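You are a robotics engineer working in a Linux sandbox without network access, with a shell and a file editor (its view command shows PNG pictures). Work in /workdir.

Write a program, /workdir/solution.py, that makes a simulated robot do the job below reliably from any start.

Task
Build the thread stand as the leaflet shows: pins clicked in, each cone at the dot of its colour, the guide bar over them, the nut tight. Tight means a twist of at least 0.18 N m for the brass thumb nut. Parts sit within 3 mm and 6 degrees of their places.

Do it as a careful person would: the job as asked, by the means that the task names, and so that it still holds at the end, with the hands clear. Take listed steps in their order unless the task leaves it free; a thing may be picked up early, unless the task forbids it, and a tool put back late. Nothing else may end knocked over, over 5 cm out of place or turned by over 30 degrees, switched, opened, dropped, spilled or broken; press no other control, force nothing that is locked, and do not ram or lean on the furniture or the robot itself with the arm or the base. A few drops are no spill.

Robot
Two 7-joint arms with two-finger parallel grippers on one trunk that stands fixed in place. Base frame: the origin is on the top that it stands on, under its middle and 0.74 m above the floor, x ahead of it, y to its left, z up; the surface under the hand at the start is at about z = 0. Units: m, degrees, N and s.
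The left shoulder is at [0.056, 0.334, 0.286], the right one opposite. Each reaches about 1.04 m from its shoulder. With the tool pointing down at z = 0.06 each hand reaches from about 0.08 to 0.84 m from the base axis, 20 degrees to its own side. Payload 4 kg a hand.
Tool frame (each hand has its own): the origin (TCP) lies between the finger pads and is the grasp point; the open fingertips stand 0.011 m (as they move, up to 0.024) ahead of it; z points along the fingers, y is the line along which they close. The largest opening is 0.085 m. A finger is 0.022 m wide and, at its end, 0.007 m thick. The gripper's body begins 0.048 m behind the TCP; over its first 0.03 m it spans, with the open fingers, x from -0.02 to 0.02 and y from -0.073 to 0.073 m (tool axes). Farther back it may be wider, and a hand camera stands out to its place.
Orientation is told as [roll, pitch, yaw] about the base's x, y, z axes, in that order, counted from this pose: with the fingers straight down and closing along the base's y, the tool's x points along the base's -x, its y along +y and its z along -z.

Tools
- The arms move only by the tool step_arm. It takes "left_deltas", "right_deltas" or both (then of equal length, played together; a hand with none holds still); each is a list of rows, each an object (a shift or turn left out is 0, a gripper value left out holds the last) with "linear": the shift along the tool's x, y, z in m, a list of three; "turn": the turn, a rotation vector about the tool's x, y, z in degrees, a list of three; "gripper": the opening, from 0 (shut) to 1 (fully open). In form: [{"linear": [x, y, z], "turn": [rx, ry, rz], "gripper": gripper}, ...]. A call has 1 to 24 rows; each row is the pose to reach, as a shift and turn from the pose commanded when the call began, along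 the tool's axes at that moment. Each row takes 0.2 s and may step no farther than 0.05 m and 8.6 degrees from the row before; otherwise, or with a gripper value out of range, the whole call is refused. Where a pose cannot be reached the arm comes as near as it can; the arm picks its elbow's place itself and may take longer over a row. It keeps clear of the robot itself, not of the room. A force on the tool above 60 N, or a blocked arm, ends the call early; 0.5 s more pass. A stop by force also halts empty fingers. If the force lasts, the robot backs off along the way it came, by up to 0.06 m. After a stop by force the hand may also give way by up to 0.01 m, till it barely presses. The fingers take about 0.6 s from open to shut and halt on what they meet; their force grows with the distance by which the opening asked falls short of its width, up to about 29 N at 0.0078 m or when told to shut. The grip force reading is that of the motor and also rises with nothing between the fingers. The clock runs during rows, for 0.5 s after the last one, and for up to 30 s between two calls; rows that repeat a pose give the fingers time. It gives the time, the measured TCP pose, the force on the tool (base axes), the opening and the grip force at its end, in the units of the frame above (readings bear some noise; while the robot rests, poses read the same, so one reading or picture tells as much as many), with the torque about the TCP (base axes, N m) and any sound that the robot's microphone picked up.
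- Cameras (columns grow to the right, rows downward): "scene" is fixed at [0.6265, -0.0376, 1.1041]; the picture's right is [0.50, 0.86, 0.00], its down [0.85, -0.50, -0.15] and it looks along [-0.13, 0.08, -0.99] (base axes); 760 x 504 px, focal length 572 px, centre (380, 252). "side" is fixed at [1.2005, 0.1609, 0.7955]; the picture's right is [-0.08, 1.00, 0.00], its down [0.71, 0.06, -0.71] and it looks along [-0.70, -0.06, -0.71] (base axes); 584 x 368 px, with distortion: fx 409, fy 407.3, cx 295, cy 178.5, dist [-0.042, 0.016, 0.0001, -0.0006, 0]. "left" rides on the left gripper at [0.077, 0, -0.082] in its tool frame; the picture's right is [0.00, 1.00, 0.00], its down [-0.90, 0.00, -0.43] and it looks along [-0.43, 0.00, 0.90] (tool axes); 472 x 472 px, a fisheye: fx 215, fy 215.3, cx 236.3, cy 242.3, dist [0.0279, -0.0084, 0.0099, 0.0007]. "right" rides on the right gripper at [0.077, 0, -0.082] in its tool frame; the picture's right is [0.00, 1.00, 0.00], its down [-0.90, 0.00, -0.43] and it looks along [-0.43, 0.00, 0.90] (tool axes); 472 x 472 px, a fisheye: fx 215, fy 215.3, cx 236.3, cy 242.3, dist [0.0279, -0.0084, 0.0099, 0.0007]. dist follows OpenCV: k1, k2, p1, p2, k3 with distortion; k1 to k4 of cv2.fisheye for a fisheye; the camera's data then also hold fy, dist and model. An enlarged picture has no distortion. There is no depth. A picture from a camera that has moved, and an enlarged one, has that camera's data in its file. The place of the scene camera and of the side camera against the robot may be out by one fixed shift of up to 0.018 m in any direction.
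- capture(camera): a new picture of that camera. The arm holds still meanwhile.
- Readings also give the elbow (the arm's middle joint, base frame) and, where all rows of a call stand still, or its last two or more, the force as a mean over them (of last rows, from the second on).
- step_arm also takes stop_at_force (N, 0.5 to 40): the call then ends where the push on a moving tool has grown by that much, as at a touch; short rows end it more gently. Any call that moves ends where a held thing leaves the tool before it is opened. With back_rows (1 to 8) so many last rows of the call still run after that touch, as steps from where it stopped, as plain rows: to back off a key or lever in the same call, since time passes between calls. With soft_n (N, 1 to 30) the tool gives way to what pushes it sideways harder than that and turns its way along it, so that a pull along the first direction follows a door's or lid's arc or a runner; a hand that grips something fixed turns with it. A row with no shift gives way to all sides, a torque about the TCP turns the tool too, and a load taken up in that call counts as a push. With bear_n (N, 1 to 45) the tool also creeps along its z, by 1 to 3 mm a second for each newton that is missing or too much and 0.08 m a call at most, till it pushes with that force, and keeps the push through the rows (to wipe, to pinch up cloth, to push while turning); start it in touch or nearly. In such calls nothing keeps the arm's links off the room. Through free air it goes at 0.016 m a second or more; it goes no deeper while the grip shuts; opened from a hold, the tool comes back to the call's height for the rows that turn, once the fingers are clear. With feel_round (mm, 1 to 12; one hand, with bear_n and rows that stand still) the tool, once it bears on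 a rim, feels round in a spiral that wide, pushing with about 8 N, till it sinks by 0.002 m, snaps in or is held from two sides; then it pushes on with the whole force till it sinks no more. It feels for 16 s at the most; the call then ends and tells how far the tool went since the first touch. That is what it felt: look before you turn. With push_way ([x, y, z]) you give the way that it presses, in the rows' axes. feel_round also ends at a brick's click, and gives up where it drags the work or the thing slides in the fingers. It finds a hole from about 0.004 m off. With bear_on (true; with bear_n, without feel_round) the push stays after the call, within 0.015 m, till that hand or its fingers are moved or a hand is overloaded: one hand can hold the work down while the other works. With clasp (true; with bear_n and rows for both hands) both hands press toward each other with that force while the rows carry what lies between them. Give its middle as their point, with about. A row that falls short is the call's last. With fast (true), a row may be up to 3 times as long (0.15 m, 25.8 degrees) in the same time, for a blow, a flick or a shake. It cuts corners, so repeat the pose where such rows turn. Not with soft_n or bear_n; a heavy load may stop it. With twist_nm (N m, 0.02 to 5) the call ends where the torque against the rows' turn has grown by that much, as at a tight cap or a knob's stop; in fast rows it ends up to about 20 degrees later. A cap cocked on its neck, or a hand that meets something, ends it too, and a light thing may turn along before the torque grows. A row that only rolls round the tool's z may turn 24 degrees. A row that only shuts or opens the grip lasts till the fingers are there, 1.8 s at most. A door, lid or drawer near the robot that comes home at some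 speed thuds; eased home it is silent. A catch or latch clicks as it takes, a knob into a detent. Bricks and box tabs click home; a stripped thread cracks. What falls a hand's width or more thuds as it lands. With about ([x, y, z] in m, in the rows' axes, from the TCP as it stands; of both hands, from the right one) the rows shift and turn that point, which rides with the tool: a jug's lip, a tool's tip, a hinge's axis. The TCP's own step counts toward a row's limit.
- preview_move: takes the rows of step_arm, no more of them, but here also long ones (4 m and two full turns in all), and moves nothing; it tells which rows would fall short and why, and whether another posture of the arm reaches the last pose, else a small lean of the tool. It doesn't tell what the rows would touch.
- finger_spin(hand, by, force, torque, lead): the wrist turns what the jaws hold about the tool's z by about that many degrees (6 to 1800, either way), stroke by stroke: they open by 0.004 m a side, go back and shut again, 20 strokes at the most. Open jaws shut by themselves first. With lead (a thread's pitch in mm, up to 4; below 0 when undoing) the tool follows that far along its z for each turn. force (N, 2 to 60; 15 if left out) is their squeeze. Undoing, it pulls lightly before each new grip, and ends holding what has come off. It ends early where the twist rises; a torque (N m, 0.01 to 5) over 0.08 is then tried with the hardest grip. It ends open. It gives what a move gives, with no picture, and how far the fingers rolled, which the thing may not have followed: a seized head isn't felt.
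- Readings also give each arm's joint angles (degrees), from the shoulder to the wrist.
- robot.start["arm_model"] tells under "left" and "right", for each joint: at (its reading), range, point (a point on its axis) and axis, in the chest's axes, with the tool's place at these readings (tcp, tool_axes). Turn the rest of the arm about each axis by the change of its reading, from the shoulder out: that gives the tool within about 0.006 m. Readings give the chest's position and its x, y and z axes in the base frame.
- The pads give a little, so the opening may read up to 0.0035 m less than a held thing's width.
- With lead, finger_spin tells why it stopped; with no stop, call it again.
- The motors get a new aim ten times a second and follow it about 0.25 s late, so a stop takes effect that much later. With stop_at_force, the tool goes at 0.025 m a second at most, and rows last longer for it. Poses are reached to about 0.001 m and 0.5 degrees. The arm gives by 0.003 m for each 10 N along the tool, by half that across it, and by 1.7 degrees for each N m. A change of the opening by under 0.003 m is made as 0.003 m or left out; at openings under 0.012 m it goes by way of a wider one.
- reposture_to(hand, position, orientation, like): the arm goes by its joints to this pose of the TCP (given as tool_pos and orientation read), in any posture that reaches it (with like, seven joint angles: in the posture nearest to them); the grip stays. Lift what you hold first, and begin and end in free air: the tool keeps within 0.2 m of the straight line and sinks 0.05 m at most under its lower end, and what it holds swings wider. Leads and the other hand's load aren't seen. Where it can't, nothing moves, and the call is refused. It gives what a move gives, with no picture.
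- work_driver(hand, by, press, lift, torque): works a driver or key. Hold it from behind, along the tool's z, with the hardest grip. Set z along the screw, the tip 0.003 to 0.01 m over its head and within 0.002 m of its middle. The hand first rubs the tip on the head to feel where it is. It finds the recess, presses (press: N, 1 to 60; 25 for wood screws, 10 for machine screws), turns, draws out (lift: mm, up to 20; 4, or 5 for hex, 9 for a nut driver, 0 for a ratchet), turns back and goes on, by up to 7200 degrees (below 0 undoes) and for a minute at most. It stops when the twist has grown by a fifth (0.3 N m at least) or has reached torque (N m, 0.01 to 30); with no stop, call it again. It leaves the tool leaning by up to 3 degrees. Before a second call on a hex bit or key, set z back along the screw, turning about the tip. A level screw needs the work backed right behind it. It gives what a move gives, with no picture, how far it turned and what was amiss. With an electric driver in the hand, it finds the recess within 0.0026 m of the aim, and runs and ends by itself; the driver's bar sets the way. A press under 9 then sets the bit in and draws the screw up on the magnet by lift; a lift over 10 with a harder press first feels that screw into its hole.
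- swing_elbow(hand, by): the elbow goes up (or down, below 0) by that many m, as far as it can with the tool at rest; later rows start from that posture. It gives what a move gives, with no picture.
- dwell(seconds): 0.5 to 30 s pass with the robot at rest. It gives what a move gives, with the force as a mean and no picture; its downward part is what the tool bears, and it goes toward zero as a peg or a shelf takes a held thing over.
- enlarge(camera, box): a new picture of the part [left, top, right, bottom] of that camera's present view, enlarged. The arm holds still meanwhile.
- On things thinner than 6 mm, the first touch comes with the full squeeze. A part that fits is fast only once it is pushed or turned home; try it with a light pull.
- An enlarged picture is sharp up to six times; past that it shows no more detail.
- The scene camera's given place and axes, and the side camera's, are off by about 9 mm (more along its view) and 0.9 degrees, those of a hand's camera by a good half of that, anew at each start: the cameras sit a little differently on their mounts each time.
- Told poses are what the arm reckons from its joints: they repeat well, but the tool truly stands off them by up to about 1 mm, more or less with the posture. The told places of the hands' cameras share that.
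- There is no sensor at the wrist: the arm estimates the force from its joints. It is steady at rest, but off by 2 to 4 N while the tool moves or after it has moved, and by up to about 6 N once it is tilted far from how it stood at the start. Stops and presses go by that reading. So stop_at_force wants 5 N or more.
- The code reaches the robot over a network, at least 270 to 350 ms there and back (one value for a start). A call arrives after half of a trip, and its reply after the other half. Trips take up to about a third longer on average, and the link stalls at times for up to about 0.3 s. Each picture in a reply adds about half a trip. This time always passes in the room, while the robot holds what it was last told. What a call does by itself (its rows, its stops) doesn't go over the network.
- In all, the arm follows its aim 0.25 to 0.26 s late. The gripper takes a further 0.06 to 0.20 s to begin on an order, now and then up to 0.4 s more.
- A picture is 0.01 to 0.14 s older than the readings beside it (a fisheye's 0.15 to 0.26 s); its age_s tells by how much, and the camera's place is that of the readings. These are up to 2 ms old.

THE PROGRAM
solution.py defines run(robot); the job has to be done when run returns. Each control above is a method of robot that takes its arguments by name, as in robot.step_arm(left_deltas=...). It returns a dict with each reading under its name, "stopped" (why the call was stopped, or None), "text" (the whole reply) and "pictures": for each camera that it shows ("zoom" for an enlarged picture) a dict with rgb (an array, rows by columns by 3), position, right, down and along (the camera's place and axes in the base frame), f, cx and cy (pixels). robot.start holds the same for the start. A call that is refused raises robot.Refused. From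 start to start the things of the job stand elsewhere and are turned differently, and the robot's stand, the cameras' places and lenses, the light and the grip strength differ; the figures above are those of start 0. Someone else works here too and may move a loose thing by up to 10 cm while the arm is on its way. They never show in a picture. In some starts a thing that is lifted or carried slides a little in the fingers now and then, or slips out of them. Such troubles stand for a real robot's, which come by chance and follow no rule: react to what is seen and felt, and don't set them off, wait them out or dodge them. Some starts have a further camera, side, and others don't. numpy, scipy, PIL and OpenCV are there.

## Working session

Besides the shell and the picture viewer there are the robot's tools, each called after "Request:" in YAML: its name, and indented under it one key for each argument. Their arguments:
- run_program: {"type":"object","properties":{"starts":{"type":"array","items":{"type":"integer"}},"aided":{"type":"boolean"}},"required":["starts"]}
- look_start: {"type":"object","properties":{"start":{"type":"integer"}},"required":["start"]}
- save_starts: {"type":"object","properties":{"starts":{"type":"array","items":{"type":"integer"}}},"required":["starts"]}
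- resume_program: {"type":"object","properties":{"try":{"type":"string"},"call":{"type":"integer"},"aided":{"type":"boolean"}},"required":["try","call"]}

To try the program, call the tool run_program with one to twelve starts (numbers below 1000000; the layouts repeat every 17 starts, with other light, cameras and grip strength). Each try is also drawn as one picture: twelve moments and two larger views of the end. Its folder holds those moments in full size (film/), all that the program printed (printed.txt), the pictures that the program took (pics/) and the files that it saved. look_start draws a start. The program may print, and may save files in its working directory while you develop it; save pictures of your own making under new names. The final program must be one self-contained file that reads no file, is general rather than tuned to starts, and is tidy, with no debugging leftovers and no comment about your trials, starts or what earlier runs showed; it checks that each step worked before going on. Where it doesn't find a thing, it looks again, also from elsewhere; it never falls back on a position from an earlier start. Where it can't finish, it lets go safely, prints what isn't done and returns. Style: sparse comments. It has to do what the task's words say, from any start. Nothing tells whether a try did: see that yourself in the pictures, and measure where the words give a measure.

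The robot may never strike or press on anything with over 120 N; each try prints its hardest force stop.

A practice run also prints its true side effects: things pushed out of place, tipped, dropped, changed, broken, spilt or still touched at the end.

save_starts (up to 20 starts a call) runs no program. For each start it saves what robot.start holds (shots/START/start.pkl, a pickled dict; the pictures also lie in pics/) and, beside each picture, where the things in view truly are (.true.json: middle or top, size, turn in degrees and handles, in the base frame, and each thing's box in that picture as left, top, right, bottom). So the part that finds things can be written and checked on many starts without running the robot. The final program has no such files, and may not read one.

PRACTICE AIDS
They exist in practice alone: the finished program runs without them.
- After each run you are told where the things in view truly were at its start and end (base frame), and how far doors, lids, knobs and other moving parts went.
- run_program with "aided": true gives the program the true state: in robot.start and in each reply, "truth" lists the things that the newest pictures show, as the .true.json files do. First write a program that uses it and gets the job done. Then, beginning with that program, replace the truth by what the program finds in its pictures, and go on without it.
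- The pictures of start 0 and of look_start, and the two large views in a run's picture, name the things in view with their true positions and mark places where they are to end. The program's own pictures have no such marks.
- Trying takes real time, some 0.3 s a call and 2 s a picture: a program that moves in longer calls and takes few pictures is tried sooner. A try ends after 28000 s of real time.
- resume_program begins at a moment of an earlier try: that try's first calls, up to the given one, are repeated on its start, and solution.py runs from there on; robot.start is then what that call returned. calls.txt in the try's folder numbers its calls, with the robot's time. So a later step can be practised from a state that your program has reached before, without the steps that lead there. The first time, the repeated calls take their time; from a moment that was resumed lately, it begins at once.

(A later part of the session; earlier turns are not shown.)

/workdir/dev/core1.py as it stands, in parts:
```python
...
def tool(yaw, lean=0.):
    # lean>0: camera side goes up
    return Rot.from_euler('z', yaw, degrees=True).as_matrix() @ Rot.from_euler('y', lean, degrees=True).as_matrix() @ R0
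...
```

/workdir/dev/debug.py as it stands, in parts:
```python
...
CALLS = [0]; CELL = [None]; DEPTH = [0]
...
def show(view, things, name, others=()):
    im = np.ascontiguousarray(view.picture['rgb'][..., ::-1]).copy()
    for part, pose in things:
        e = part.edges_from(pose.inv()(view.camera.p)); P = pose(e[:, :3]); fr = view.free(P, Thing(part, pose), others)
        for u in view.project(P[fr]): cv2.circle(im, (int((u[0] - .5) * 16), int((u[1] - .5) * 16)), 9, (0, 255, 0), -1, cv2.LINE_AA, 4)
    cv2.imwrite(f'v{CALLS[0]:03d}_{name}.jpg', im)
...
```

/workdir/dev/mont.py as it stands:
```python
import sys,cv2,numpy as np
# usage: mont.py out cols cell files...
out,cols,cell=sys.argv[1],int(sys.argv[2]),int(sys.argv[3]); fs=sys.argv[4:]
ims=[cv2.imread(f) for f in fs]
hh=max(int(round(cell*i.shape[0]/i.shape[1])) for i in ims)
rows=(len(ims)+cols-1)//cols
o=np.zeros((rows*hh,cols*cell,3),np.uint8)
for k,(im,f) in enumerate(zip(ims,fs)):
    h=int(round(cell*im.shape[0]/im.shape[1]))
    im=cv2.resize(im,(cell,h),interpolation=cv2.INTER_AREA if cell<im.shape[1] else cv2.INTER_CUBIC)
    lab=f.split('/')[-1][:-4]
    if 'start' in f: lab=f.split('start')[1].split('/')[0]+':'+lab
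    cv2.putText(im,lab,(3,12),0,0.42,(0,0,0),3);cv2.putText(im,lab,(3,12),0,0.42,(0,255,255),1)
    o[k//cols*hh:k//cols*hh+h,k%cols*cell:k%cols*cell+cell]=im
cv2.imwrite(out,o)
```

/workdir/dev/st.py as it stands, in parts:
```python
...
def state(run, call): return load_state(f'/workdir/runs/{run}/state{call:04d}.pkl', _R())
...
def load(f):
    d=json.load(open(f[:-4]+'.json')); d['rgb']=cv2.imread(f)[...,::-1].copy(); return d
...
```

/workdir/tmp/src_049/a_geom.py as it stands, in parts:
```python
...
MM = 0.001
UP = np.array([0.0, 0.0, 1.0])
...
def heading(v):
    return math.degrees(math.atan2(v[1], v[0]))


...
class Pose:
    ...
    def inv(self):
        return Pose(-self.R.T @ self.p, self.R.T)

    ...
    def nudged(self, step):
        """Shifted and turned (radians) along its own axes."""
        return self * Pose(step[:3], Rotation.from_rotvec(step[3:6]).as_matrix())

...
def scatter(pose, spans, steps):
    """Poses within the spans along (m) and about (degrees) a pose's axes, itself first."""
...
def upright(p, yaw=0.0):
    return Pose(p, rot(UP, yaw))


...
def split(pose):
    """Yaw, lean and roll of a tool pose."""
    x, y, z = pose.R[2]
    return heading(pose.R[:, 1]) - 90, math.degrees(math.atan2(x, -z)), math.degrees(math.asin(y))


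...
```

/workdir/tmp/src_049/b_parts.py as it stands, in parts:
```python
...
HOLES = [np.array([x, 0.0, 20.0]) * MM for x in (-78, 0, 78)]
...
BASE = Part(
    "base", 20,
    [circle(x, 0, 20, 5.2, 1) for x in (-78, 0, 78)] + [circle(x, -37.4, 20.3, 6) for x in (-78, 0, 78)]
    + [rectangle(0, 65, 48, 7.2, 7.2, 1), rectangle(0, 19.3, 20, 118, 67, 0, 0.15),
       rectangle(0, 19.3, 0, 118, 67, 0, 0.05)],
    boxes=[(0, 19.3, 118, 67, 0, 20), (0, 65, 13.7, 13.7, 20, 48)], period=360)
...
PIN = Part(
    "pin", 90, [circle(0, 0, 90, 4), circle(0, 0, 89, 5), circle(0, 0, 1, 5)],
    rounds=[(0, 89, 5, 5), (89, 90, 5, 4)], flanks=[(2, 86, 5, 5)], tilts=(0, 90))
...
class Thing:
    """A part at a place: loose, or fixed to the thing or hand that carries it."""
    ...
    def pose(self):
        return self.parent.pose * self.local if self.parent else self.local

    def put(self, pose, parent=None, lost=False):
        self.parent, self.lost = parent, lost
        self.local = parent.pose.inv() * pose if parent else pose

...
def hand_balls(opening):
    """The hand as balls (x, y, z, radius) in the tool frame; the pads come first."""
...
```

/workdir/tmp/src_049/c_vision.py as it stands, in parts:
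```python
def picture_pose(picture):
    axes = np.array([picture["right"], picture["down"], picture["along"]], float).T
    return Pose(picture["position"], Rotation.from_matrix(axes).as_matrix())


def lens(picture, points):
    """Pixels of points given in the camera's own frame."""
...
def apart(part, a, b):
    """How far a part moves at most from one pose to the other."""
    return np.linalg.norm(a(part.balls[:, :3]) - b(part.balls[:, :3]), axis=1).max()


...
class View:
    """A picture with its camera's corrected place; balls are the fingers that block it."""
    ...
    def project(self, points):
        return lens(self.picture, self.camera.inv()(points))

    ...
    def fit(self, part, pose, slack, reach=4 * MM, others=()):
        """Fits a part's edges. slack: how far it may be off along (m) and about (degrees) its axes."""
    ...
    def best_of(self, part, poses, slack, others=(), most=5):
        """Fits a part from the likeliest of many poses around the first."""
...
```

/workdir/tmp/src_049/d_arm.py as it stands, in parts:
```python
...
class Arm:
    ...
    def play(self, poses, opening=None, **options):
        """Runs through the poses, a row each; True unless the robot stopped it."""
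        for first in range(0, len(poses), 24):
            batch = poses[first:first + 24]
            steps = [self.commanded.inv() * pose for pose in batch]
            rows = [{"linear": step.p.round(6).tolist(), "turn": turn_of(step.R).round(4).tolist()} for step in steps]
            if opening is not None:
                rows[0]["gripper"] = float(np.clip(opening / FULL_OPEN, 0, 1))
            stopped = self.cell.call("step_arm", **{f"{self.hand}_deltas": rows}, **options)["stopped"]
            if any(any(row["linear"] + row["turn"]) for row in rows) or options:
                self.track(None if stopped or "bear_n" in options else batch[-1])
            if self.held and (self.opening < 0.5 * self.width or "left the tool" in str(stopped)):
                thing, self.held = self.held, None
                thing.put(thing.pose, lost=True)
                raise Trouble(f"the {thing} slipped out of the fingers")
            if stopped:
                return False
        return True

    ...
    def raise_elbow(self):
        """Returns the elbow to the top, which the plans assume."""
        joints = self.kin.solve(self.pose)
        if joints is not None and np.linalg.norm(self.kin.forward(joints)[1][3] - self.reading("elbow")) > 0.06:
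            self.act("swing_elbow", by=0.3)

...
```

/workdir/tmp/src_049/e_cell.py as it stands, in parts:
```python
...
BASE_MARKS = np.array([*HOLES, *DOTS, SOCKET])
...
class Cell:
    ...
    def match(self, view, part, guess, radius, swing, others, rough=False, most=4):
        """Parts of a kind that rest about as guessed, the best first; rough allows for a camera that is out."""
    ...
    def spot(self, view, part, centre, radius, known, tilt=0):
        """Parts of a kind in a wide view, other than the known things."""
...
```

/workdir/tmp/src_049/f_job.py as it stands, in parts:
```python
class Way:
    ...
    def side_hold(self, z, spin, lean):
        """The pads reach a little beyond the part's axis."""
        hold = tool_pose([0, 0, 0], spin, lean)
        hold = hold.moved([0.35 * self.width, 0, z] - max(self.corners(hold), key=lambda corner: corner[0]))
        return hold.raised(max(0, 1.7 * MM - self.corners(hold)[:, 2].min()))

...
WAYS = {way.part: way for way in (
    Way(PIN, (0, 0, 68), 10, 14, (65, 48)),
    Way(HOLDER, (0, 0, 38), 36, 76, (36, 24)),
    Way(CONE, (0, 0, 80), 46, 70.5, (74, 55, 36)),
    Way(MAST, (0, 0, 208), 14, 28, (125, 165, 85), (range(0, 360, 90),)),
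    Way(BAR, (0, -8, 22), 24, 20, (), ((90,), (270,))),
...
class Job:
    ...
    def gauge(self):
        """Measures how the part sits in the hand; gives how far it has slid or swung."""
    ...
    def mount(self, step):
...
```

View /workdir/tmp/m.jpg

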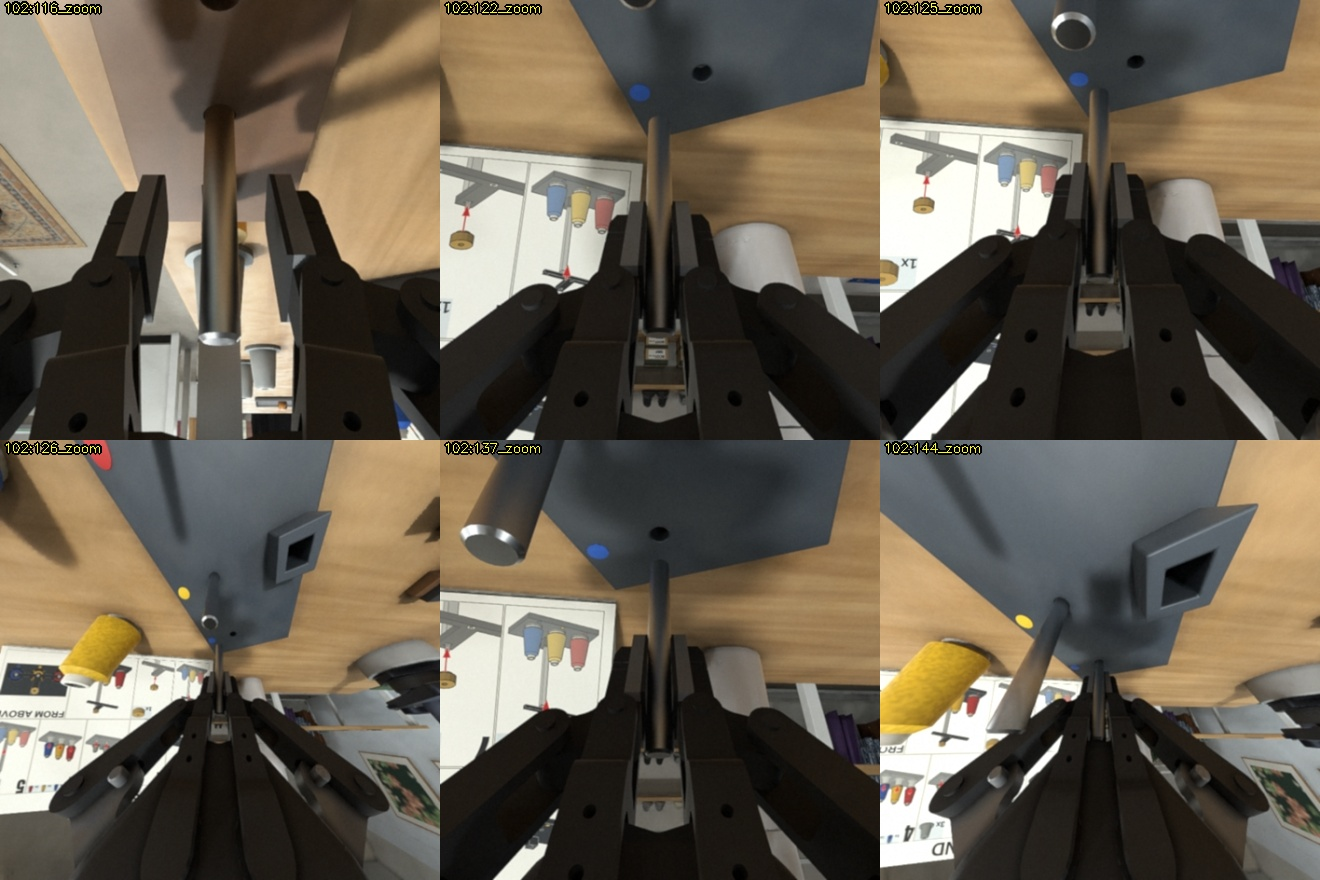

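```bash
cd /workdir && cat > tmp/g1.py <<'EOF'
exec(open('/workdir/dev/st.py').read())
k = [int(l.split()[0]) for l in open('/workdir/runs/046_start82/log.txt') if '== mount yellow' in l][0]
job = state('046_start82', k); mount = job.cell.arms[0].mount
os.chdir('/workdir/tmp/wd'); DEPTH[0] = 1
def calib(run, nums, mid, yaw):
    base = upright([*mid, 0], yaw) * Pose([0, -0.0193, 0]); sights = []
    for n in nums:
        v = View(load(f'/workdir/runs/{run}/pics/{n:03d}_zoom.png'))
        f = v.best_of(BASE, scatter(base, [12*MM, 12*MM, 8*MM, 0, 0, 1], [1.5*MM, 1.5*MM, 4*MM, 1, 1, 1]), [0.01]*3 + [2]*3)
        f = v.fit(BASE, f.pose, [0.01]*3 + [2]*3, 1.5*MM)
        if f.support > 0.65: sights.append((v, v.project(f.pose(BASE_MARKS))))
    def misses(x):
        marks = upright(x[6:9], math.degrees(x[9]))(BASE_MARKS); slips = x[10:].reshape(-1, 6)
        rows = [(lens(view.picture, view.told.nudged(x[:6] + slip).inv()(marks)) - pixels).ravel() / 0.1 for (view, pixels), slip in zip(sights, slips)]
        return np.concatenate([*rows, (slips / ([0.2 * MM] * 3 + [0.0005] * 3)).ravel(), x[:6] / 0.01, [x[8] / MM]])
    x = least_squares(misses, np.r_[np.zeros(6), base.p, math.radians(base.yaw), np.zeros(6 * len(sights))], x_scale=1e-3).x
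    print(len(sights), 'corr', x[:3] / MM, np.degrees(x[3:6]), 'base', x[6:9] / MM, math.degrees(x[9]))
    return x[:6], upright(x[6:9], math.degrees(x[9]))
def hview(run, n, corr, opening):
    p = load(f'/workdir/runs/{run}/pics/{n:03d}_zoom.png'); tool = picture_pose(p) * mount.inv()
    balls = hand_balls(opening); balls = balls[balls[:, 2] > -0.08]; balls[:, :3] = tool(balls[:, :3])
    v = View(p, corr, balls); v.tool = tool
    return v
def desc(local):
    ax = local.R[:, 2]; s = -(local.p @ ax)
    return f"foot {(local.p / MM).round(1)} swing {math.degrees(math.atan2(-ax[0], -ax[2])):.1f} side {math.degrees(math.asin(ax[1])):.1f} tcp at z {s / MM:.1f} off {((local.p + ax * s) / MM).round(1)}"
EOF
cat > tmp/g2.py <<'EOF'
exec(open('/workdir/tmp/g1.py').read())
R = '049_start102'
corr, base = calib(R, (9, 12, 15, 18, 23, 28, 31, 33), (0.371, 0.191), 160)
pickle.dump((corr, base.p, base.yaw), open('/workdir/tmp/cal102.pkl', 'wb'))
for n in (116, 122, 125, 137, 144): 
    v = hview(R, n, corr, 0.01); print(n, 'tool', v.tool.p / MM, np.round(split(v.tool), 1), 'hole in tool', v.tool.inv()(base(HOLES[2])) / MM)
v = hview(R, 116, corr, 0.032)
f = v.best_of(PIN, scatter(upright([0.286, -0.185, 0.006], 40), [2*MM, 2*MM, 0, 4, 4, 0], [MM, MM, MM, .5, .5, 1]), [MM, MM, .4*MM, .5, .5, 1])
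print('116', f.support, f.seen, f.pose.p / MM, f.pose.tilt, desc(v.tool.inv() * f.pose))
CALLS[0] = 116; show(v, [(PIN, f.pose)], 'g')
class A: pass
arm = A(); thing = Thing(PIN, v.tool.inv() * f.pose); thing.local.p[1] -= thing.local(WAYS[PIN].grip * [1, 1, 0.5])[1]
arm.held = thing; job.arm = arm; thing.parent = arm; first = thing.local
for n in (122, 125, 137):
    v = hview(R, n, corr, 0.009); arm.pose = v.tool; arm.look = lambda *a: v
    f0 = v.fit(PIN, v.tool * first, [MM, MM, MM, 1.5, 1.5, 0], 2 * MM)
    print(n, 'plain from first', round(f0.support, 2), round(f0.seen, 2), desc(v.tool.inv() * f0.pose))
    try: print(n, 'slid', round(Job.gauge(job) / MM, 1), desc(thing.local), round(v.fit(PIN, thing.pose, [0] * 6, MM).support, 2))
    except Trouble as t: print(t)
    CALLS[0] = n; show(v, [(PIN, thing.pose)], 'g'); show(v, [(PIN, v.tool * first)], 'h')
EOF
python3 tmp/g2.py; W=tmp/wd; python3 dev/mont.py tmp/m.jpg 4 330 $W/v116_g.jpg $W/v122_g.jpg $W/v125_g.jpg $W/v137_g.jpg $W/v116_g.jpg $W/v122_h.jpg $W/v125_h.jpg $W/v137_h.jpg
```

```text
7 corr [0.42 2.45 0.49] [-0.15 -0.    0.37] base [378.   208.78   0.84] 160.20481329782686
116 tool [ 323.55 -154.69   73.71] [ 40.2 -24.7  -0.3] hole in tool [-193.88  310.34  145.82]
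122 tool [320.24 252.31 128.72] [-219.7  -25.2   -0.3] hole in tool [44.87 23.64 98.  ]
125 tool [324.74 247.56 115.43] [-219.8  -29.2    0.4] hole in tool [39.63 21.74 86.39]
137 tool [306.87 233.13 101.62] [-219.8  -33.5   -0.1] hole in tool [42.03 -0.04 69.05]
144 tool [309.8  230.57  61.18] [-219.8  -28.9    0. ] hole in tool [13.38 -0.23 38.69]
116 0.2431943283648979 0.5954670111889621 [ 286.67 -182.88    5.97] 4.068785343364856 foot [70.4  2.6 42.1] swing 25.7 side 3.7 tcp at z 68.2 off [ 41.    7.  -19.2]
122 plain from first 0.08 0.81 foot [70.5 -2.4 42.2] swing 25.5 side 3.6 tcp at z 68.5 off [ 41.2   1.9 -19.5]
the pin can't be made out in the hand
125 plain from first 0.07 0.74 foot [70.5 -2.1 42.3] swing 25.6 side 3.8 tcp at z 68.7 off [ 40.9   2.4 -19.4]
the pin can't be made out in the hand
137 plain from first 0.07 0.81 foot [70.4 -2.2 42.1] swing 25.7 side 3.4 tcp at z 68.5 off [ 40.8   1.9 -19.5]
the pin can't be made out in the hand
```

View /workdir/tmp/m.jpg

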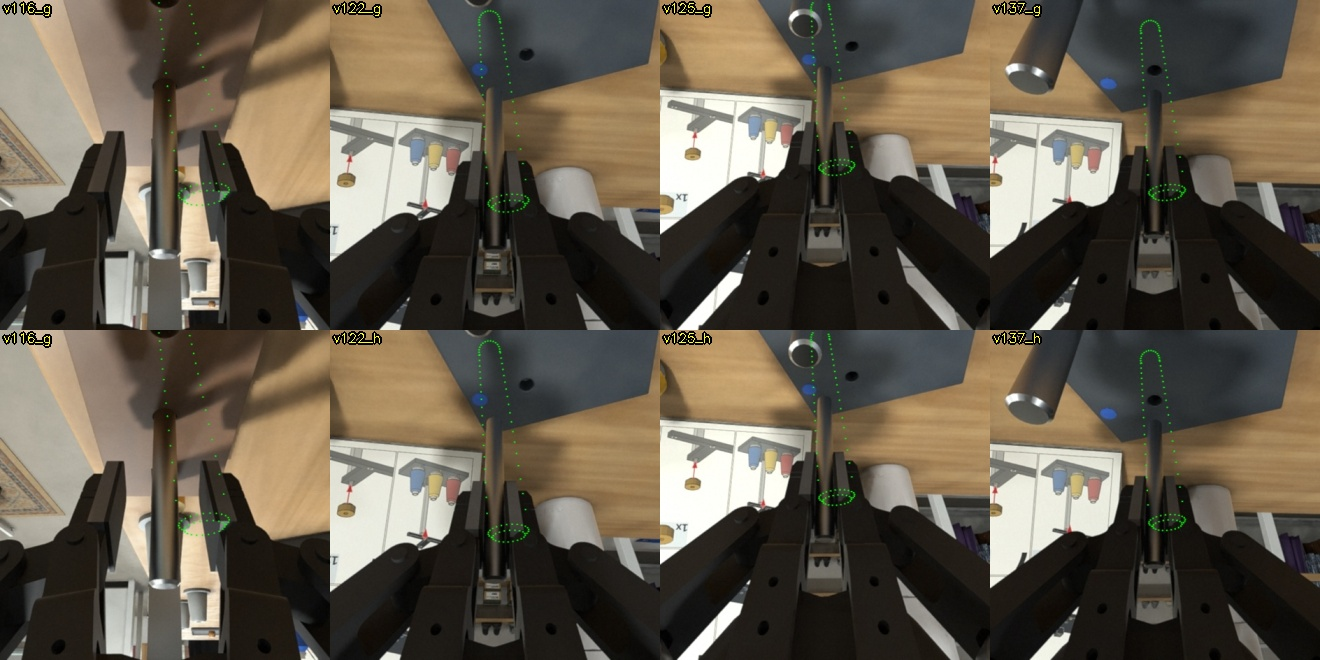

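```bash
cd /workdir && sed -i 's/\[0.286, -0.185, 0.006\]/[0.322, -0.154, 0.006]/' tmp/g2.py && python3 tmp/g2.py; W=tmp/wd; python3 dev/mont.py tmp/m.jpg 4 330 $W/v116_g.jpg $W/v122_g.jpg $W/v125_g.jpg $W/v137_g.jpg $W/v116_g.jpg $W/v122_h.jpg $W/v125_h.jpg $W/v137_h.jpg
```

```text
7 corr [0.42 2.45 0.49] [-0.15 -0.    0.37] base [378.   208.78   0.84] 160.20481329782686
116 tool [ 323.55 -154.69   73.71] [ 40.2 -24.7  -0.3] hole in tool [-193.88  310.34  145.82]
122 tool [320.24 252.31 128.72] [-219.7  -25.2   -0.3] hole in tool [44.87 23.64 98.  ]
125 tool [324.74 247.56 115.43] [-219.8  -29.2    0.4] hole in tool [39.63 21.74 86.39]
137 tool [306.87 233.13 101.62] [-219.8  -33.5   -0.1] hole in tool [42.03 -0.04 69.05]
144 tool [309.8  230.57  61.18] [-219.8  -28.9    0. ] hole in tool [13.38 -0.23 38.69]
116 0.5116279069767442 0.8113207547169812 [ 323.78 -153.42    6.07] 2.4271492873648906 foot [27.4  1.2 61.9] swing 27.2 side -0.5 tcp at z 67.5 off [-3.4  0.6  1.8]
122 plain from first 0.58 0.67 foot [28.1 -0.2 62. ] swing 27.0 side -0.3 tcp at z 68.0 off [-2.8 -0.6  1.4]
122 slid 7.8 foot [30.6 -0.  56.7] swing 35.1 side -0.2 tcp at z 63.9 off [-6.2 -0.3  4.3] 0.68
125 plain from first 0.62 0.67 foot [28.3 -0.2 61.9] swing 27.3 side -0.3 tcp at z 68.0 off [-2.8 -0.5  1.4]
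125 slid 6.8 foot [31.7  0.  52.3] swing 33.4 side -0.2 tcp at z 61.1 off [-1.9 -0.1  1.3] 0.89
137 plain from first 0.58 0.68 foot [27.6 -0.  61.8] swing 26.6 side -0.5 tcp at z 67.6 off [-2.7 -0.6  1.4]
137 slid 8.6 foot [23.8 -0.2 49.4] swing 29.4 side -0.4 tcp at z 54.7 off [-3.1 -0.6  1.7] 0.75
```

View /workdir/tmp/m.jpg

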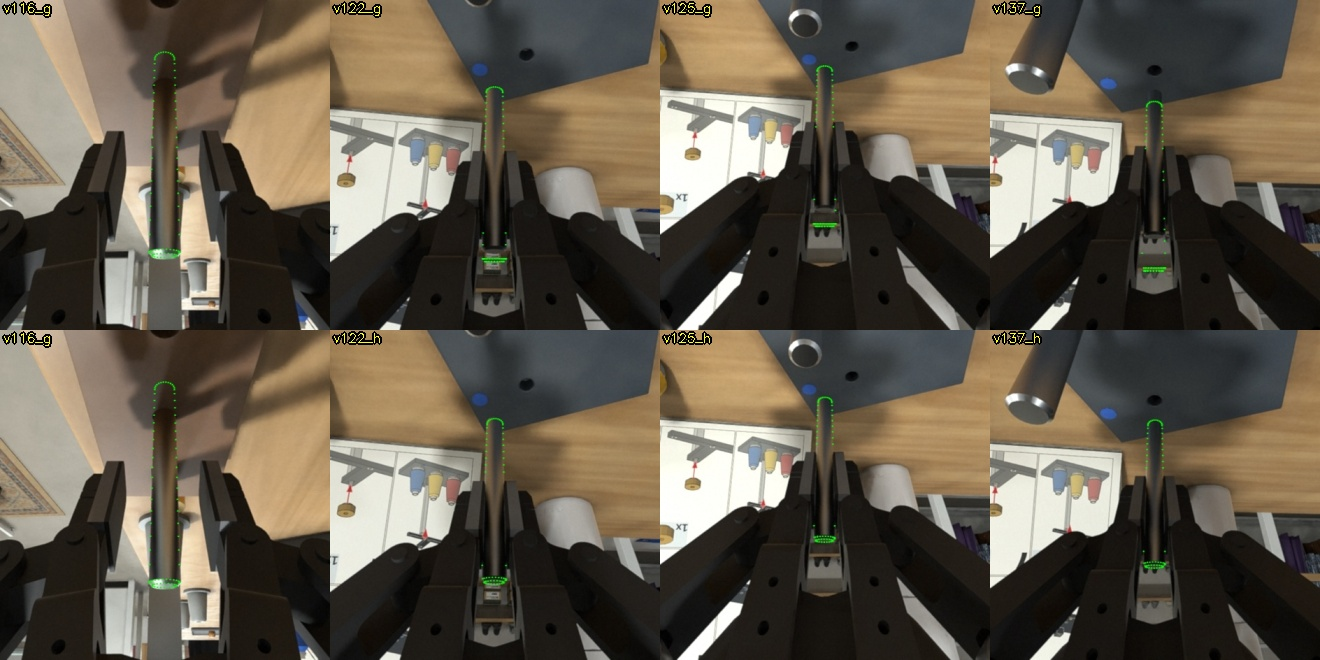

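```bash
cd /workdir && awk '{print $1,$2,$4}' runs/049_start102/calls.txt | sed -n 255,500p | tr '\n' ';' | sed 's/step_arm/s/g; s/enlarge/E/g; s/swing_elbow/sw/g'; echo; cat > tmp/g3.py <<'EOF'
exec(open('/workdir/tmp/g1.py').read())
R = '049_start102'
corr, p, yaw = pickle.load(open('/workdir/tmp/cal102.pkl', 'rb')); base = Thing(BASE, upright(p, yaw))
cell = job.cell; cell.things = [base] + [Thing(PIN, Pose(h - UP * 0.014), base) for h in HOLES[:2]]
for n in (314, 319, 327, 332, 338, 352, 369, 376, 387, 392, 408, 410, 416, 426, 427, 437, 464, 472, 498, 508, 515, 525, 530, 535, 538, 544, 549):
    v = hview(R, n, corr, 0.032); print(n, 'tool', (v.tool.p / MM).round(), np.round(split(v.tool)))
c = np.array([0.33, 0.273, 0.025]); others = list(cell.things)
th = cell.spot(hview(R, 508, corr, 0.085), PIN, c, 0.08, others, 90)[0]
print('spot', th.middle / MM, th.pose.tilt, heading(th.pose.R[:, 2]))
for n in (515, 525, 530, 535, 538, 544, 549):
    v = hview(R, n, corr, 0.032)
    fits = cell.match(v, PIN, th.pose, 0.03, 18, others)
    print(n, [(round(float(f.support), 2), (f.pose(PIN.middle) / MM).round(1), round(f.pose.tilt), round(heading(f.pose.R[:, 2])), round(apart(PIN, f.pose, th.pose) / MM)) for f in fits])
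    if fits: th.put(fits[0].pose)
    CALLS[0] = n; show(v, [(PIN, th.pose), (BASE, base.pose)], 'g')
EOF
python3 tmp/g3.py; W=tmp/wd; python3 dev/mont.py tmp/m.jpg 4 330 $W/v515_g.jpg $W/v525_g.jpg $W/v530_g.jpg $W/v535_g.jpg
```

```text
255 576.7 E;256 584.7 s;257 585.0 E;258 591.0 s;259 592.5 sw;260 593.6 s;261 593.9 E;262 599.2 s;263 599.5 E;264 604.6 s;265 607.6 s;266 612.6 reposture_to;267 619.0 s;268 621.7 s;269 624.4 sw;270 626.2 s;271 627.3 s;272 627.6 E;273 631.2 s;274 632.2 s;275 638.8 reposture_to;276 643.6 s;277 644.0 E;278 666.2 s;279 669.9 reposture_to;280 676.5 s;281 677.9 s;282 680.4 sw;283 681.5 s;284 681.8 E;285 683.1 s;286 686.6 s;287 688.5 s;288 690.9 s;289 691.2 E;290 699.8 s;291 701.3 s;292 703.1 sw;293 704.1 s;294 704.4 E;295 707.8 s;296 709.4 sw;297 711.3 s;298 712.8 sw;299 714.6 s;300 716.3 sw;301 718.2 s;302 719.8 sw;303 721.6 s;304 723.2 sw;305 724.5 s;306 725.8 sw;307 726.9 s;308 727.2 E;309 729.7 s;310 731.7 s;311 734.1 s;312 735.7 s;313 737.4 s;314 740.1 s;315 741.9 sw;316 743.8 s;317 745.8 s;318 747.0 s;319 754.7 reposture_to;320 760.6 s;321 763.2 s;322 765.2 sw;323 766.4 s;324 766.7 E;325 770.0 s;326 776.4 reposture_to;327 781.7 s;328 784.0 sw;329 785.1 s;330 785.5 E;331 789.7 s;332 794.5 reposture_to;333 796.4 s;334 799.0 s;335 801.0 s;336 803.0 sw;337 804.8 s;338 806.4 sw;339 809.0 s;340 810.0 s;341 810.4 E;342 811.8 s;343 815.3 s;344 816.9 s;345 818.3 s;346 818.6 E;347 821.8 s;348 823.7 s;349 825.5 s;350 827.5 s;351 829.5 s;352 831.5 sw;353 833.3 s;354 834.9 s;355 836.5 s;356 838.7 s;357 840.6 s;358 841.7 s;359 848.7 reposture_to;360 853.8 s;361 854.1 E;362 859.7 s;363 860.0 E;364 861.5 s;365 865.2 s;366 866.8 s;367 868.6 s;368 869.0 E;369 872.0 s;370 873.8 s;371 875.6 s;372 877.7 s;373 879.3 sw;374 881.1 s;375 882.6 sw;376 884.4 s;377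 885.6 s;378 886.0 E;379 887.3 E;380 888.6 s;381 890.4 s;382 891.7 s;383 893.8 s;384 894.9 s;385 895.9 s;386 898.0 s;387 899.0 s;388 900.1 s;389 900.4 E;390 902.5 s;391 903.8 s;392 905.9 s;393 906.9 s;394 908.0 s;395 910.2 s;396 911.2 s;397 912.3 s;398 914.4 s;399 915.5 s;400 916.5 s;401 918.8 s;402 919.9 s;403 921.0 s;404 923.2 s;405 924.3 s;406 925.3 s;407 927.4 s;408 928.4 s;409 929.6 s;410 931.8 s;411 932.9 s;412 934.1 s;413 951.6 s;414 953.1 s;415 953.4 E;416 955.5 s;417 960.5 s;418 961.5 s;419 963.6 s;420 965.3 s;421 966.4 s;422 966.8 E;423 969.1 s;424 971.0 s;425 972.8 s;426 974.6 s;427 975.9 s;428 976.2 E;429 976.8 E;430 982.8 s;431 984.8 s;432 988.2 sw;433 989.2 s;434 989.5 E;435 990.1 E;436 991.6 s;437 993.2 s;438 998.9 s;439 1003.1 sw;440 1004.1 s;441 1004.4 E;442 1008.7 s;443 1016.4 reposture_to;444 1021.8 s;445 1023.6 sw;446 1024.7 s;447 1025.0 E;448 1026.4 s;449 1030.3 s;450 1031.9 s;451 1033.5 s;452 1035.2 s;453 1037.0 s;454 1042.6 s;455 1045.5 sw;456 1046.6 s;457 1047.0 E;458 1055.3 s;459 1057.3 s;460 1059.2 s;461 1061.1 s;462 1063.1 s;463 1064.8 s;464 1065.1 E;465 1068.6 s;466 1070.4 s;467 1072.2 s;468 1074.1 s;469 1076.0 s;470 1077.8 s;471 1079.6 s;472 1081.3 s;473 1081.7 E;474 1093.1 s;475 1095.1 s;476 1097.7 sw;477 1098.7 s;478 1099.1 E;479 1106.6 s;480 1108.7 s;481 1110.2 sw;482 1111.2 s;483 1111.5 E;484 1122.7 s;485 1124.7 s;486 1125.2 E;487 1132.7 s;488 1134.7 s;489 1136.2 sw;490 1137.3 s;491 1137.6 E;492 1149.1 s;493 1151.1 s;494 1152.5 sw;495 1153.6 s;496 1153.9 E;497 1156.0 s;498 1159.0 s;499 1160.2 s;500 1165.3 reposture_to;
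314 tool [280. 255. 130.] [-19.  25.  -0.]
319 tool [256. 273. 384.] [-249.   22.   -0.]
327 tool [232. 271. 113.] [-199.    5.    0.]
332 tool [232. 272.  62.] [-199.    5.   -0.]
338 tool [383.  -0.  72.] [-60. -15.  -0.]
352 tool [508.  28. 122.] [-30. -68.  -0.]
369 tool [521.  20. 146.] [-30.  -0.   0.]
376 tool [520.  34. 385.] [-264.   22.    0.]
387 tool [507.  31. 107.] [-212.   45.    0.]
392 tool [508.  31.  56.] [-212.   45.   -0.]
408 tool [286. 229. 384.] [-256.   22.    0.]
410 tool [341. 270. 128.] [42. 25. -0.]
416 tool [343. 272.  78.] [42. 25. -0.]
426 tool [304. 225. 126.] [ 80. -65.   0.]
427 tool [304. 225. 126.] [ 80. -65.   0.]
437 tool [301. 212. 101.] [ 80. -64.   0.]
464 tool [299. 212.  75.] [ 78. -63.  -1.]
472 tool [301. 212. 140.] [ 78. -63.  -1.]
498 tool [305. 255. 128.] [-98.  25.  -0.]
508 tool [303. 285. 385.] [-243.   22.    0.]
515 tool [333. 284. 125.] [-106.  -41.   -0.]
525 tool [335. 290. 128.] [74. 25.  0.]
530 tool [338. 301. 117.] [-107.  -39.    0.]
535 tool [334. 291. 128.] [73. 25.  0.]
538 tool [334. 288. 124.] [-107.  -39.   -0.]
544 tool [333. 286. 128.] [74. 25.  0.]
549 tool [339. 302. 118.] [-106.  -39.    0.]
spot [329.49 273.18  25.  ] 90.0 74.10048333379355
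515 [(0.72, array([329.7, 272.9,  25. ]), 90, 74, 0)]
525 [(0.7, array([331.4, 278.5,  23.2]), 114, 74, 21)]
530 [(0.69, array([330.7, 279.4,  23.2]), 114, 74, 1)]
535 [(0.69, array([332. , 282.1,  21.9]), 112, 75, 4)]
538 [(0.7, array([329.4, 269.6,  25. ]), 90, 75, 23)]
544 [(0.72, array([331.6, 279.1,  23.2]), 114, 75, 22)]
549 [(0.71, array([328.5, 268.9,  25. ]), 90, 75, 23)]
```

View /workdir/tmp/m.jpg

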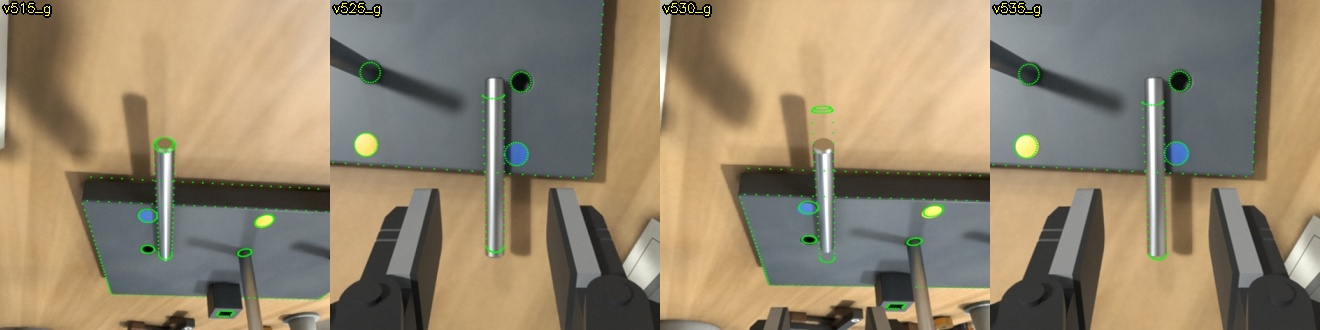

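```bash
cd /workdir && cat > tmp/g4.py <<'EOF'
exec(open('/workdir/tmp/g1.py').read())
R = '049_start102'
corr, p, yaw = pickle.load(open('/workdir/tmp/cal102.pkl', 'rb')); base = Thing(BASE, upright(p, yaw))
class A: pass
arm = A(); job.arm = arm
for first, ns in ((WAYS[PIN].side_hold(0.065, 0, -65), (416, 426, 437)),):
    thing = Thing(PIN, first.inv(), arm); arm.held = thing; print('hold', desc(thing.local))
    for n in ns:
        v = hview(R, n, corr, 0.009); arm.pose = v.tool; arm.look = lambda *a: v
        f0 = v.fit(PIN, thing.pose, [MM, MM, MM, 1.5, 1.5, 0], 2 * MM)
        print(n, 'plain', round(f0.support, 2), round(f0.seen, 2), desc(v.tool.inv() * f0.pose))
        try: print(n, 'slid', round(Job.gauge(job) / MM, 1), desc(thing.local), round(v.fit(PIN, thing.pose, [0] * 6, MM).support, 2), 'foot-hole', (thing.pose.p - base.pose(HOLES[2])) / MM, thing.pose.tilt)
        except Trouble as t: print(t)
        CALLS[0] = n; show(v, [(PIN, thing.pose), (BASE, base.pose)], 'g')
for n in (427, 464):
    v = hview(R, n, corr, 0.009); arm.pose = v.tool
    f = v.fit(BASE, base.pose, [3 * MM, 3 * MM, 0.7 * MM, 0, 0, 1], 3 * MM, cell_others := [Thing(PIN, Pose(h - UP * 0.014), base) for h in HOLES[:2]] + [thing])
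    print(n, 'base', round(f.support, 2), round(f.seen, 2), (f.pose.p - base.pose.p) / MM, f.pose.yaw - base.pose.yaw)
    CALLS[0] = n; show(v, [(PIN, thing.pose), (BASE, f.pose)], 'g')
EOF
python3 tmp/g4.py; W=tmp/wd; python3 dev/mont.py tmp/m.jpg 3 440 $W/v416_g.jpg $W/v426_g.jpg $W/v427_g.jpg $W/v437_g.jpg $W/v464_g.jpg runs/049_start102/pics/472_zoom.png
```

```text
hold foot [49.4  0.  48.7] swing 65.0 side 0.0 tcp at z 65.4 off [-9.8  0.  21.1]
416 plain 0.7 0.54 foot [50.1 -0.5 48.7] swing 64.9 side 0.5 tcp at z 66.0 off [-9.7 -0.  20.7]
416 slid 5.3 foot [52.2 -0.5 44.3] swing 67.8 side 0.5 tcp at z 65.0 off [-8.   0.  19.8] 0.75 foot-hole [-10.11  -8.39  39.36] 92.85976348911677
426 plain 0.64 0.55 foot [51.6 -0.8 44.2] swing 68.1 side 0.4 tcp at z 64.4 off [-8.1 -0.4 20.2]
426 slid 0.9 foot [51.6 -0.8 44.2] swing 68.1 side 0.4 tcp at z 64.4 off [-8.1 -0.4 20.2] 0.63 foot-hole [ 3.3   7.64 40.02] 3.1509040826757
437 plain 0.61 0.54 foot [51.9 -0.6 44.2] swing 68.0 side 0.2 tcp at z 64.7 off [-8.  -0.3 19.9]
437 slid 0.5 foot [51.9 -0.6 44.2] swing 68.0 side 0.2 tcp at z 64.7 off [-8.  -0.3 19.9] 0.61 foot-hole [-0.23 -5.77 13.83] 3.702181502423863
427 base 0.78 0.8 [-0.09 -1.61 -0.01] -0.17184660077910507
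464 base 0.58 0.39 [ 0.48  0.02 -0.34] 0.01278565666132181
```

View /workdir/tmp/m.jpg

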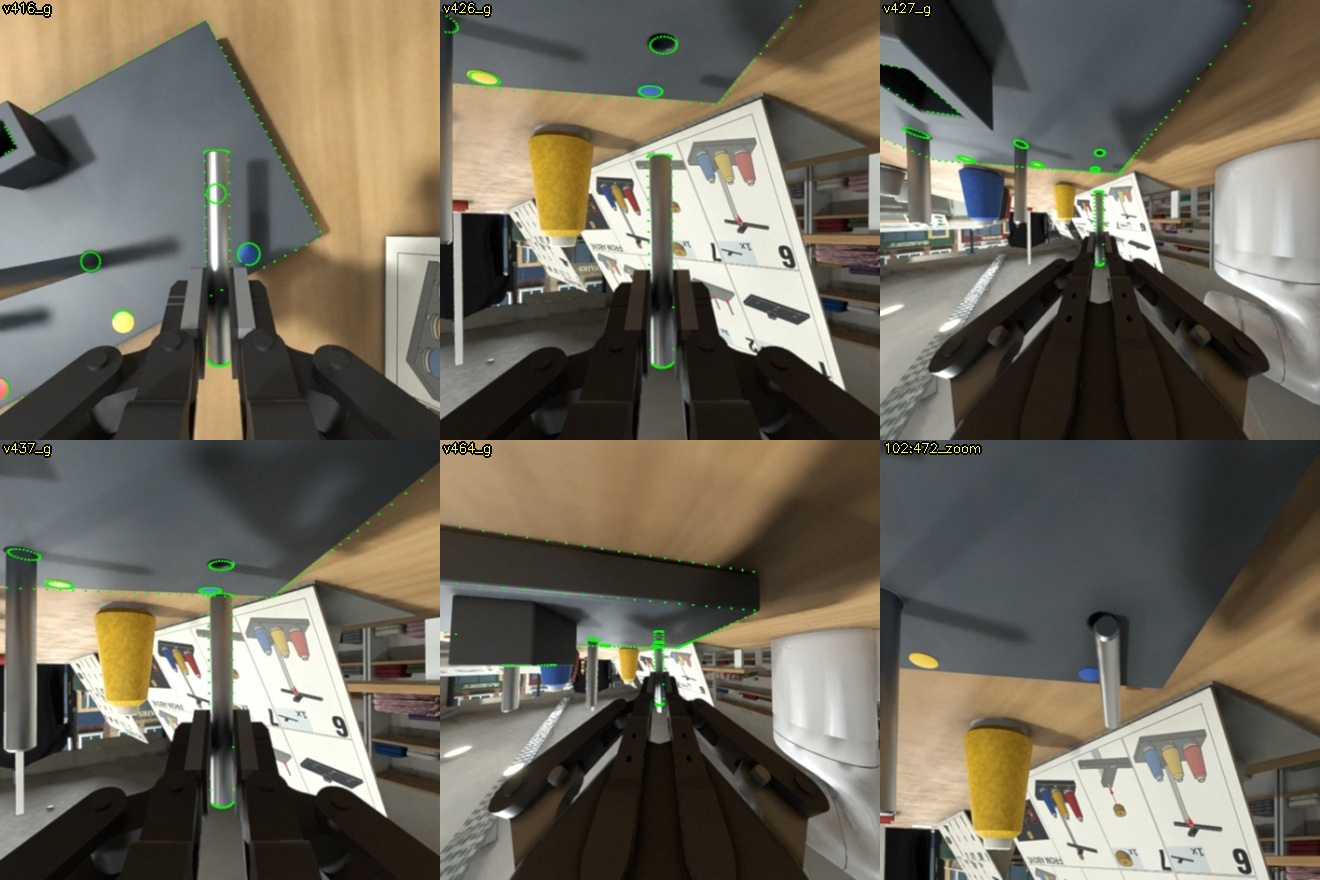

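```bash
cd /workdir && R=runs/049_start100; python3 - <<'EOF'
import glob, json
calls=[l.split() for l in open('/workdir/runs/049_start100/calls.txt') if 'enlarge' in l]
pics=sorted(glob.glob('/workdir/runs/049_start100/pics/*_zoom.json'))
print(' '.join(f"{p[-13:-10]}:{c[0]}@{float(c[1]):.0f}" for c,p in zip(calls,pics)))
EOF
python3 dev/mont.py tmp/m.jpg 7 190 $(ls $R/pics/*_zoom.png | sed -n 56,90p)
```

```text
006:4@20 007:5@36 009:6@46 012:8@51 016:10@57 018:12@60 023:16@68 028:20@77 031:22@80 033:24@84 036:26@88 041:30@98 042:31@98 046:34@104 053:39@115 054:40@116 061:46@125 068:52@133 072:55@140 073:56@141 076:59@147 083:64@158 084:65@160 086:67@164 087:68@165 094:74@174 101:80@182 105:83@190 106:84@191 109:87@197 115:92@210 116:93@211 123:99@220 130:105@228 133:107@236 136:110@241 142:115@252 143:116@254 144:117@255 151:123@266 154:126@270 157:129@278 161:132@284 165:136@293 166:137@296 167:138@296 174:144@308 177:147@312 180:149@317 183:152@322 190:158@335 191:159@337 192:160@338 198:166@349 202:169@353 205:172@363 208:175@368 213:179@378 216:182@386 221:186@399 223:188@404 225:190@410 234:198@427 239:202@440 241:204@446 243:206@452 252:214@469 254:216@481 258:219@487 262:223@496 263:224@499 269:230@510 273:233@514 275:235@520 278:238@526 282:242@535 283:243@538 290:249@549 293:252@553 297:256@562 300:259@567 308:266@584 309:267@587 311:269@590 312:270@592 319:276@605 323:280@624 328:285@634 343:299@659 344:300@660 351:306@672 355:310@677 360:315@685 361:316@686 364:319@692 368:323@701 369:324@703 376:330@712 379:333@716 382:336@724 385:339@729 390:344@740 391:345@742 392:346@743 399:352@752 402:355@756 406:359@763 409:362@769 413:366@777 414:367@779 415:368@779 421:373@786 426:377@850 440:389@997 441:390@998 442:391@998 451:400@1016 452:401@1017
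```

View /workdir/tmp/m.jpg

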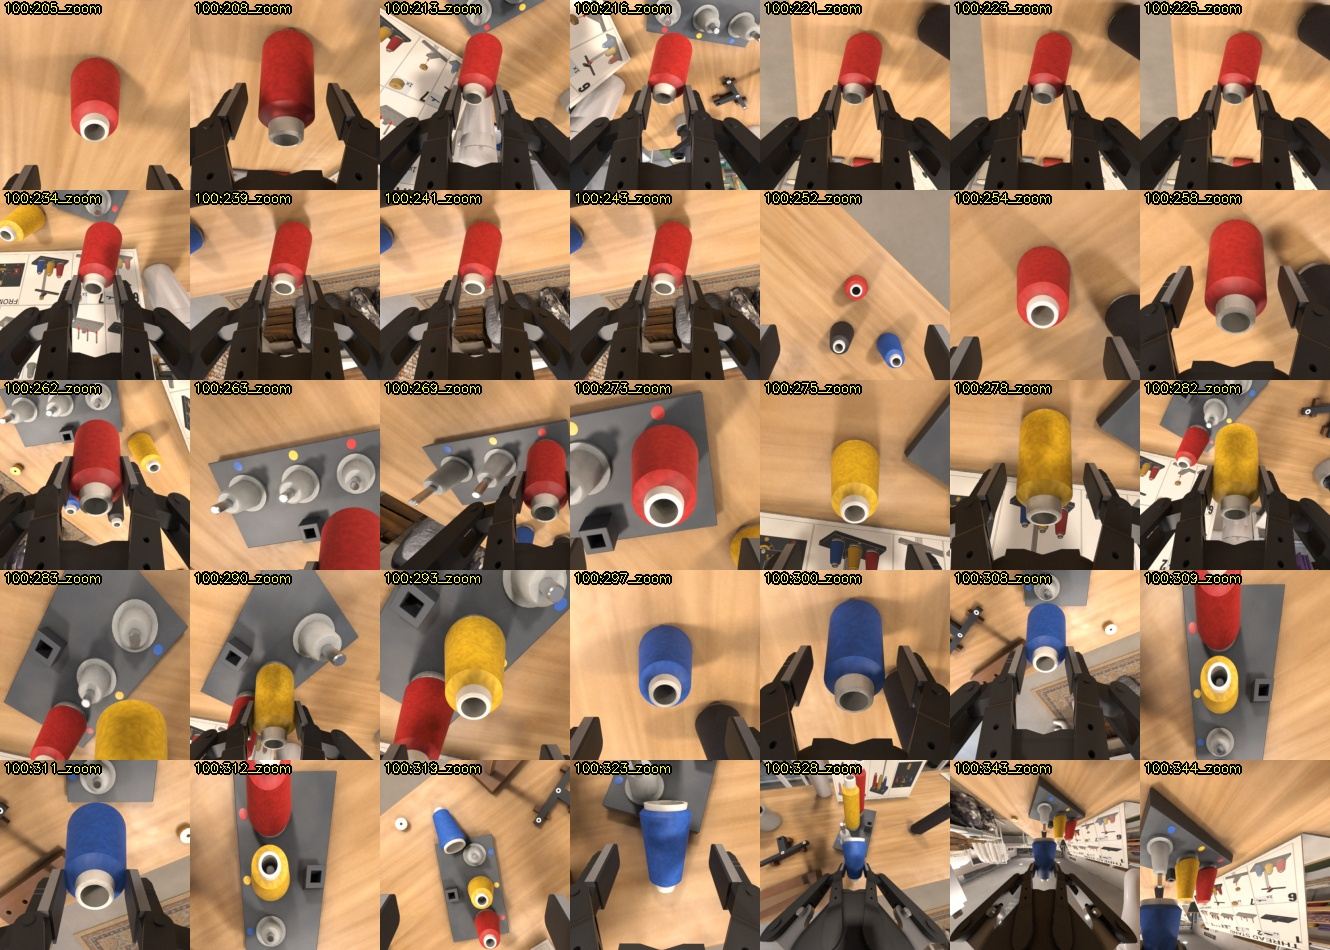

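```bash
cd /workdir && for f in runs/03[1-9]*/log.txt runs/04*/log.txt; do grep -v "^  c " $f | awk -v f=$(basename $(dirname $f)) '/gauge fit/{a=$0; b=""} /gauge best_of/{b=b"\n      "$0} /SLID|made out in the hand/{print f, a, b, "\n      =>", $0}'; done | sed 's/  */ /g' | cut -c1-130 | awk '/^0/{keep=($0 ~ / pin /)} keep' | head -150
```

```text
031_start8 74 180s gauge fit pin [-0.21 -0.09 -0.48] [ 0.46 -0.01 -0. ] sup 0.64 seen 0.58 
 74 180s gauge best_of pin [ 3.83 4.98 -1.78] [ 6.99 -5.29 -0.1 ] sup 0.79 seen 0.55 
 => 74 180s SLID 8.12
031_start8 85 196s gauge fit pin [0.11 0.26 0.02] [-0.43 0.19 0. ] sup 0.74 seen 0.55 
 85 196s gauge best_of pin [-5.07 -6.48 3.03] [-8.42 6.58 0.16] sup 0.85 seen 0.58 
 => 85 196s SLID 9.053
031_start8 96 210s gauge fit pin [-0.11 0.08 0.08] [-0.03 -0.31 -0. ] sup 0.66 seen 0.55 
 96 210s gauge best_of pin [ 2.29 3.52 -1.51] [ 4.81 -3.32 -0.06] sup 0.77 seen 0.58 
 => 96 210s SLID 5.492
031_start8 113 239s gauge fit pin [-0.02 -0.11 -0.5 ] [ 0.46 -0.71 -0. ] sup 0.6 seen 0.59 
 113 239s gauge best_of pin [2.32 3.54 1.18] [-0.18 -0.07 -0. ] sup 0.69 seen 0.56 
 => 113 239s SLID 4.579
032_start40 94 210s gauge fit pin [ 0.11 -0.36 0.03] [-0.49 -0.23 0. ] sup 0.39 seen 0.75 
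 94 210s gauge best_of pin [ 1.15 -0.4 -23.35] [-0.1 0.31 -0. ] sup 0.86 seen 0.75 
 => 94 210s SLID 23.434
036_start56 38 124s gauge fit pin [0.04 0.19 0. ] [-0.17 -0.41 -0. ] sup 0.44 seen 0.79 
 38 124s gauge best_of pin [ 0.13 0.21 -25.78] [0.21 0.02 0. ] sup 0.83 seen 0.79 
 => 38 124s SLID 25.799
038_start61 90 215s gauge fit pin [0.35 0.39 0.38] [ 0.18 -0.09 0. ] sup 0.62 seen 0.73 
 90 215s gauge best_of pin [0.87 0.67 0.23] [ 3.65 -6.4 0.01] sup 0.73 seen 0.78 
 => 90 215s SLID 10.487
038_start66 39 117s gauge fit pin [ 0.1 -0.35 -0.18] [-0.45 -0.04 -0. ] sup 0.49 seen 0.8 
 39 117s gauge best_of pin [-0.05 -1.67 2.57] [ 1.11 0.34 -0. ] sup 0.66 seen 0.78 
 => 39 117s SLID 4.335
039_start72 149 353s gauge fit pin [0.1 0.18 0. ] [-0.52 -0.14 -0. ] sup 0.38 seen 0.8 
 149 353s gauge best_of pin [-9.41 13.91 -2.42] [10.64 7.42 0.05] sup 0.77 seen 0.74 
 => 149 353s SLID 17.274
039_start76 63 158s gauge fit pin [0.05 0.16 0.08] [ 0.06 0.03 -0. ] sup 0.39 seen 0.77 
 63 158s gauge best_of pin [ 0.11 0.46 -22.33] [ 0.12 0.04 -0. ] sup 0.85 seen 0.78 
 => 63 158s SLID 22.349
039_start76 202 487s gauge fit pin [ 0.28 -0. -0.03] [ 0.96 -0.57 0. ] sup 0.72 seen 0.81 
 202 487s gauge best_of pin [ 2.43 3.95 -1.71] [ 2.81 -1.45 -0.02] sup 0.91 seen 0.81 
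 => 202 487s SLID 5.055
```

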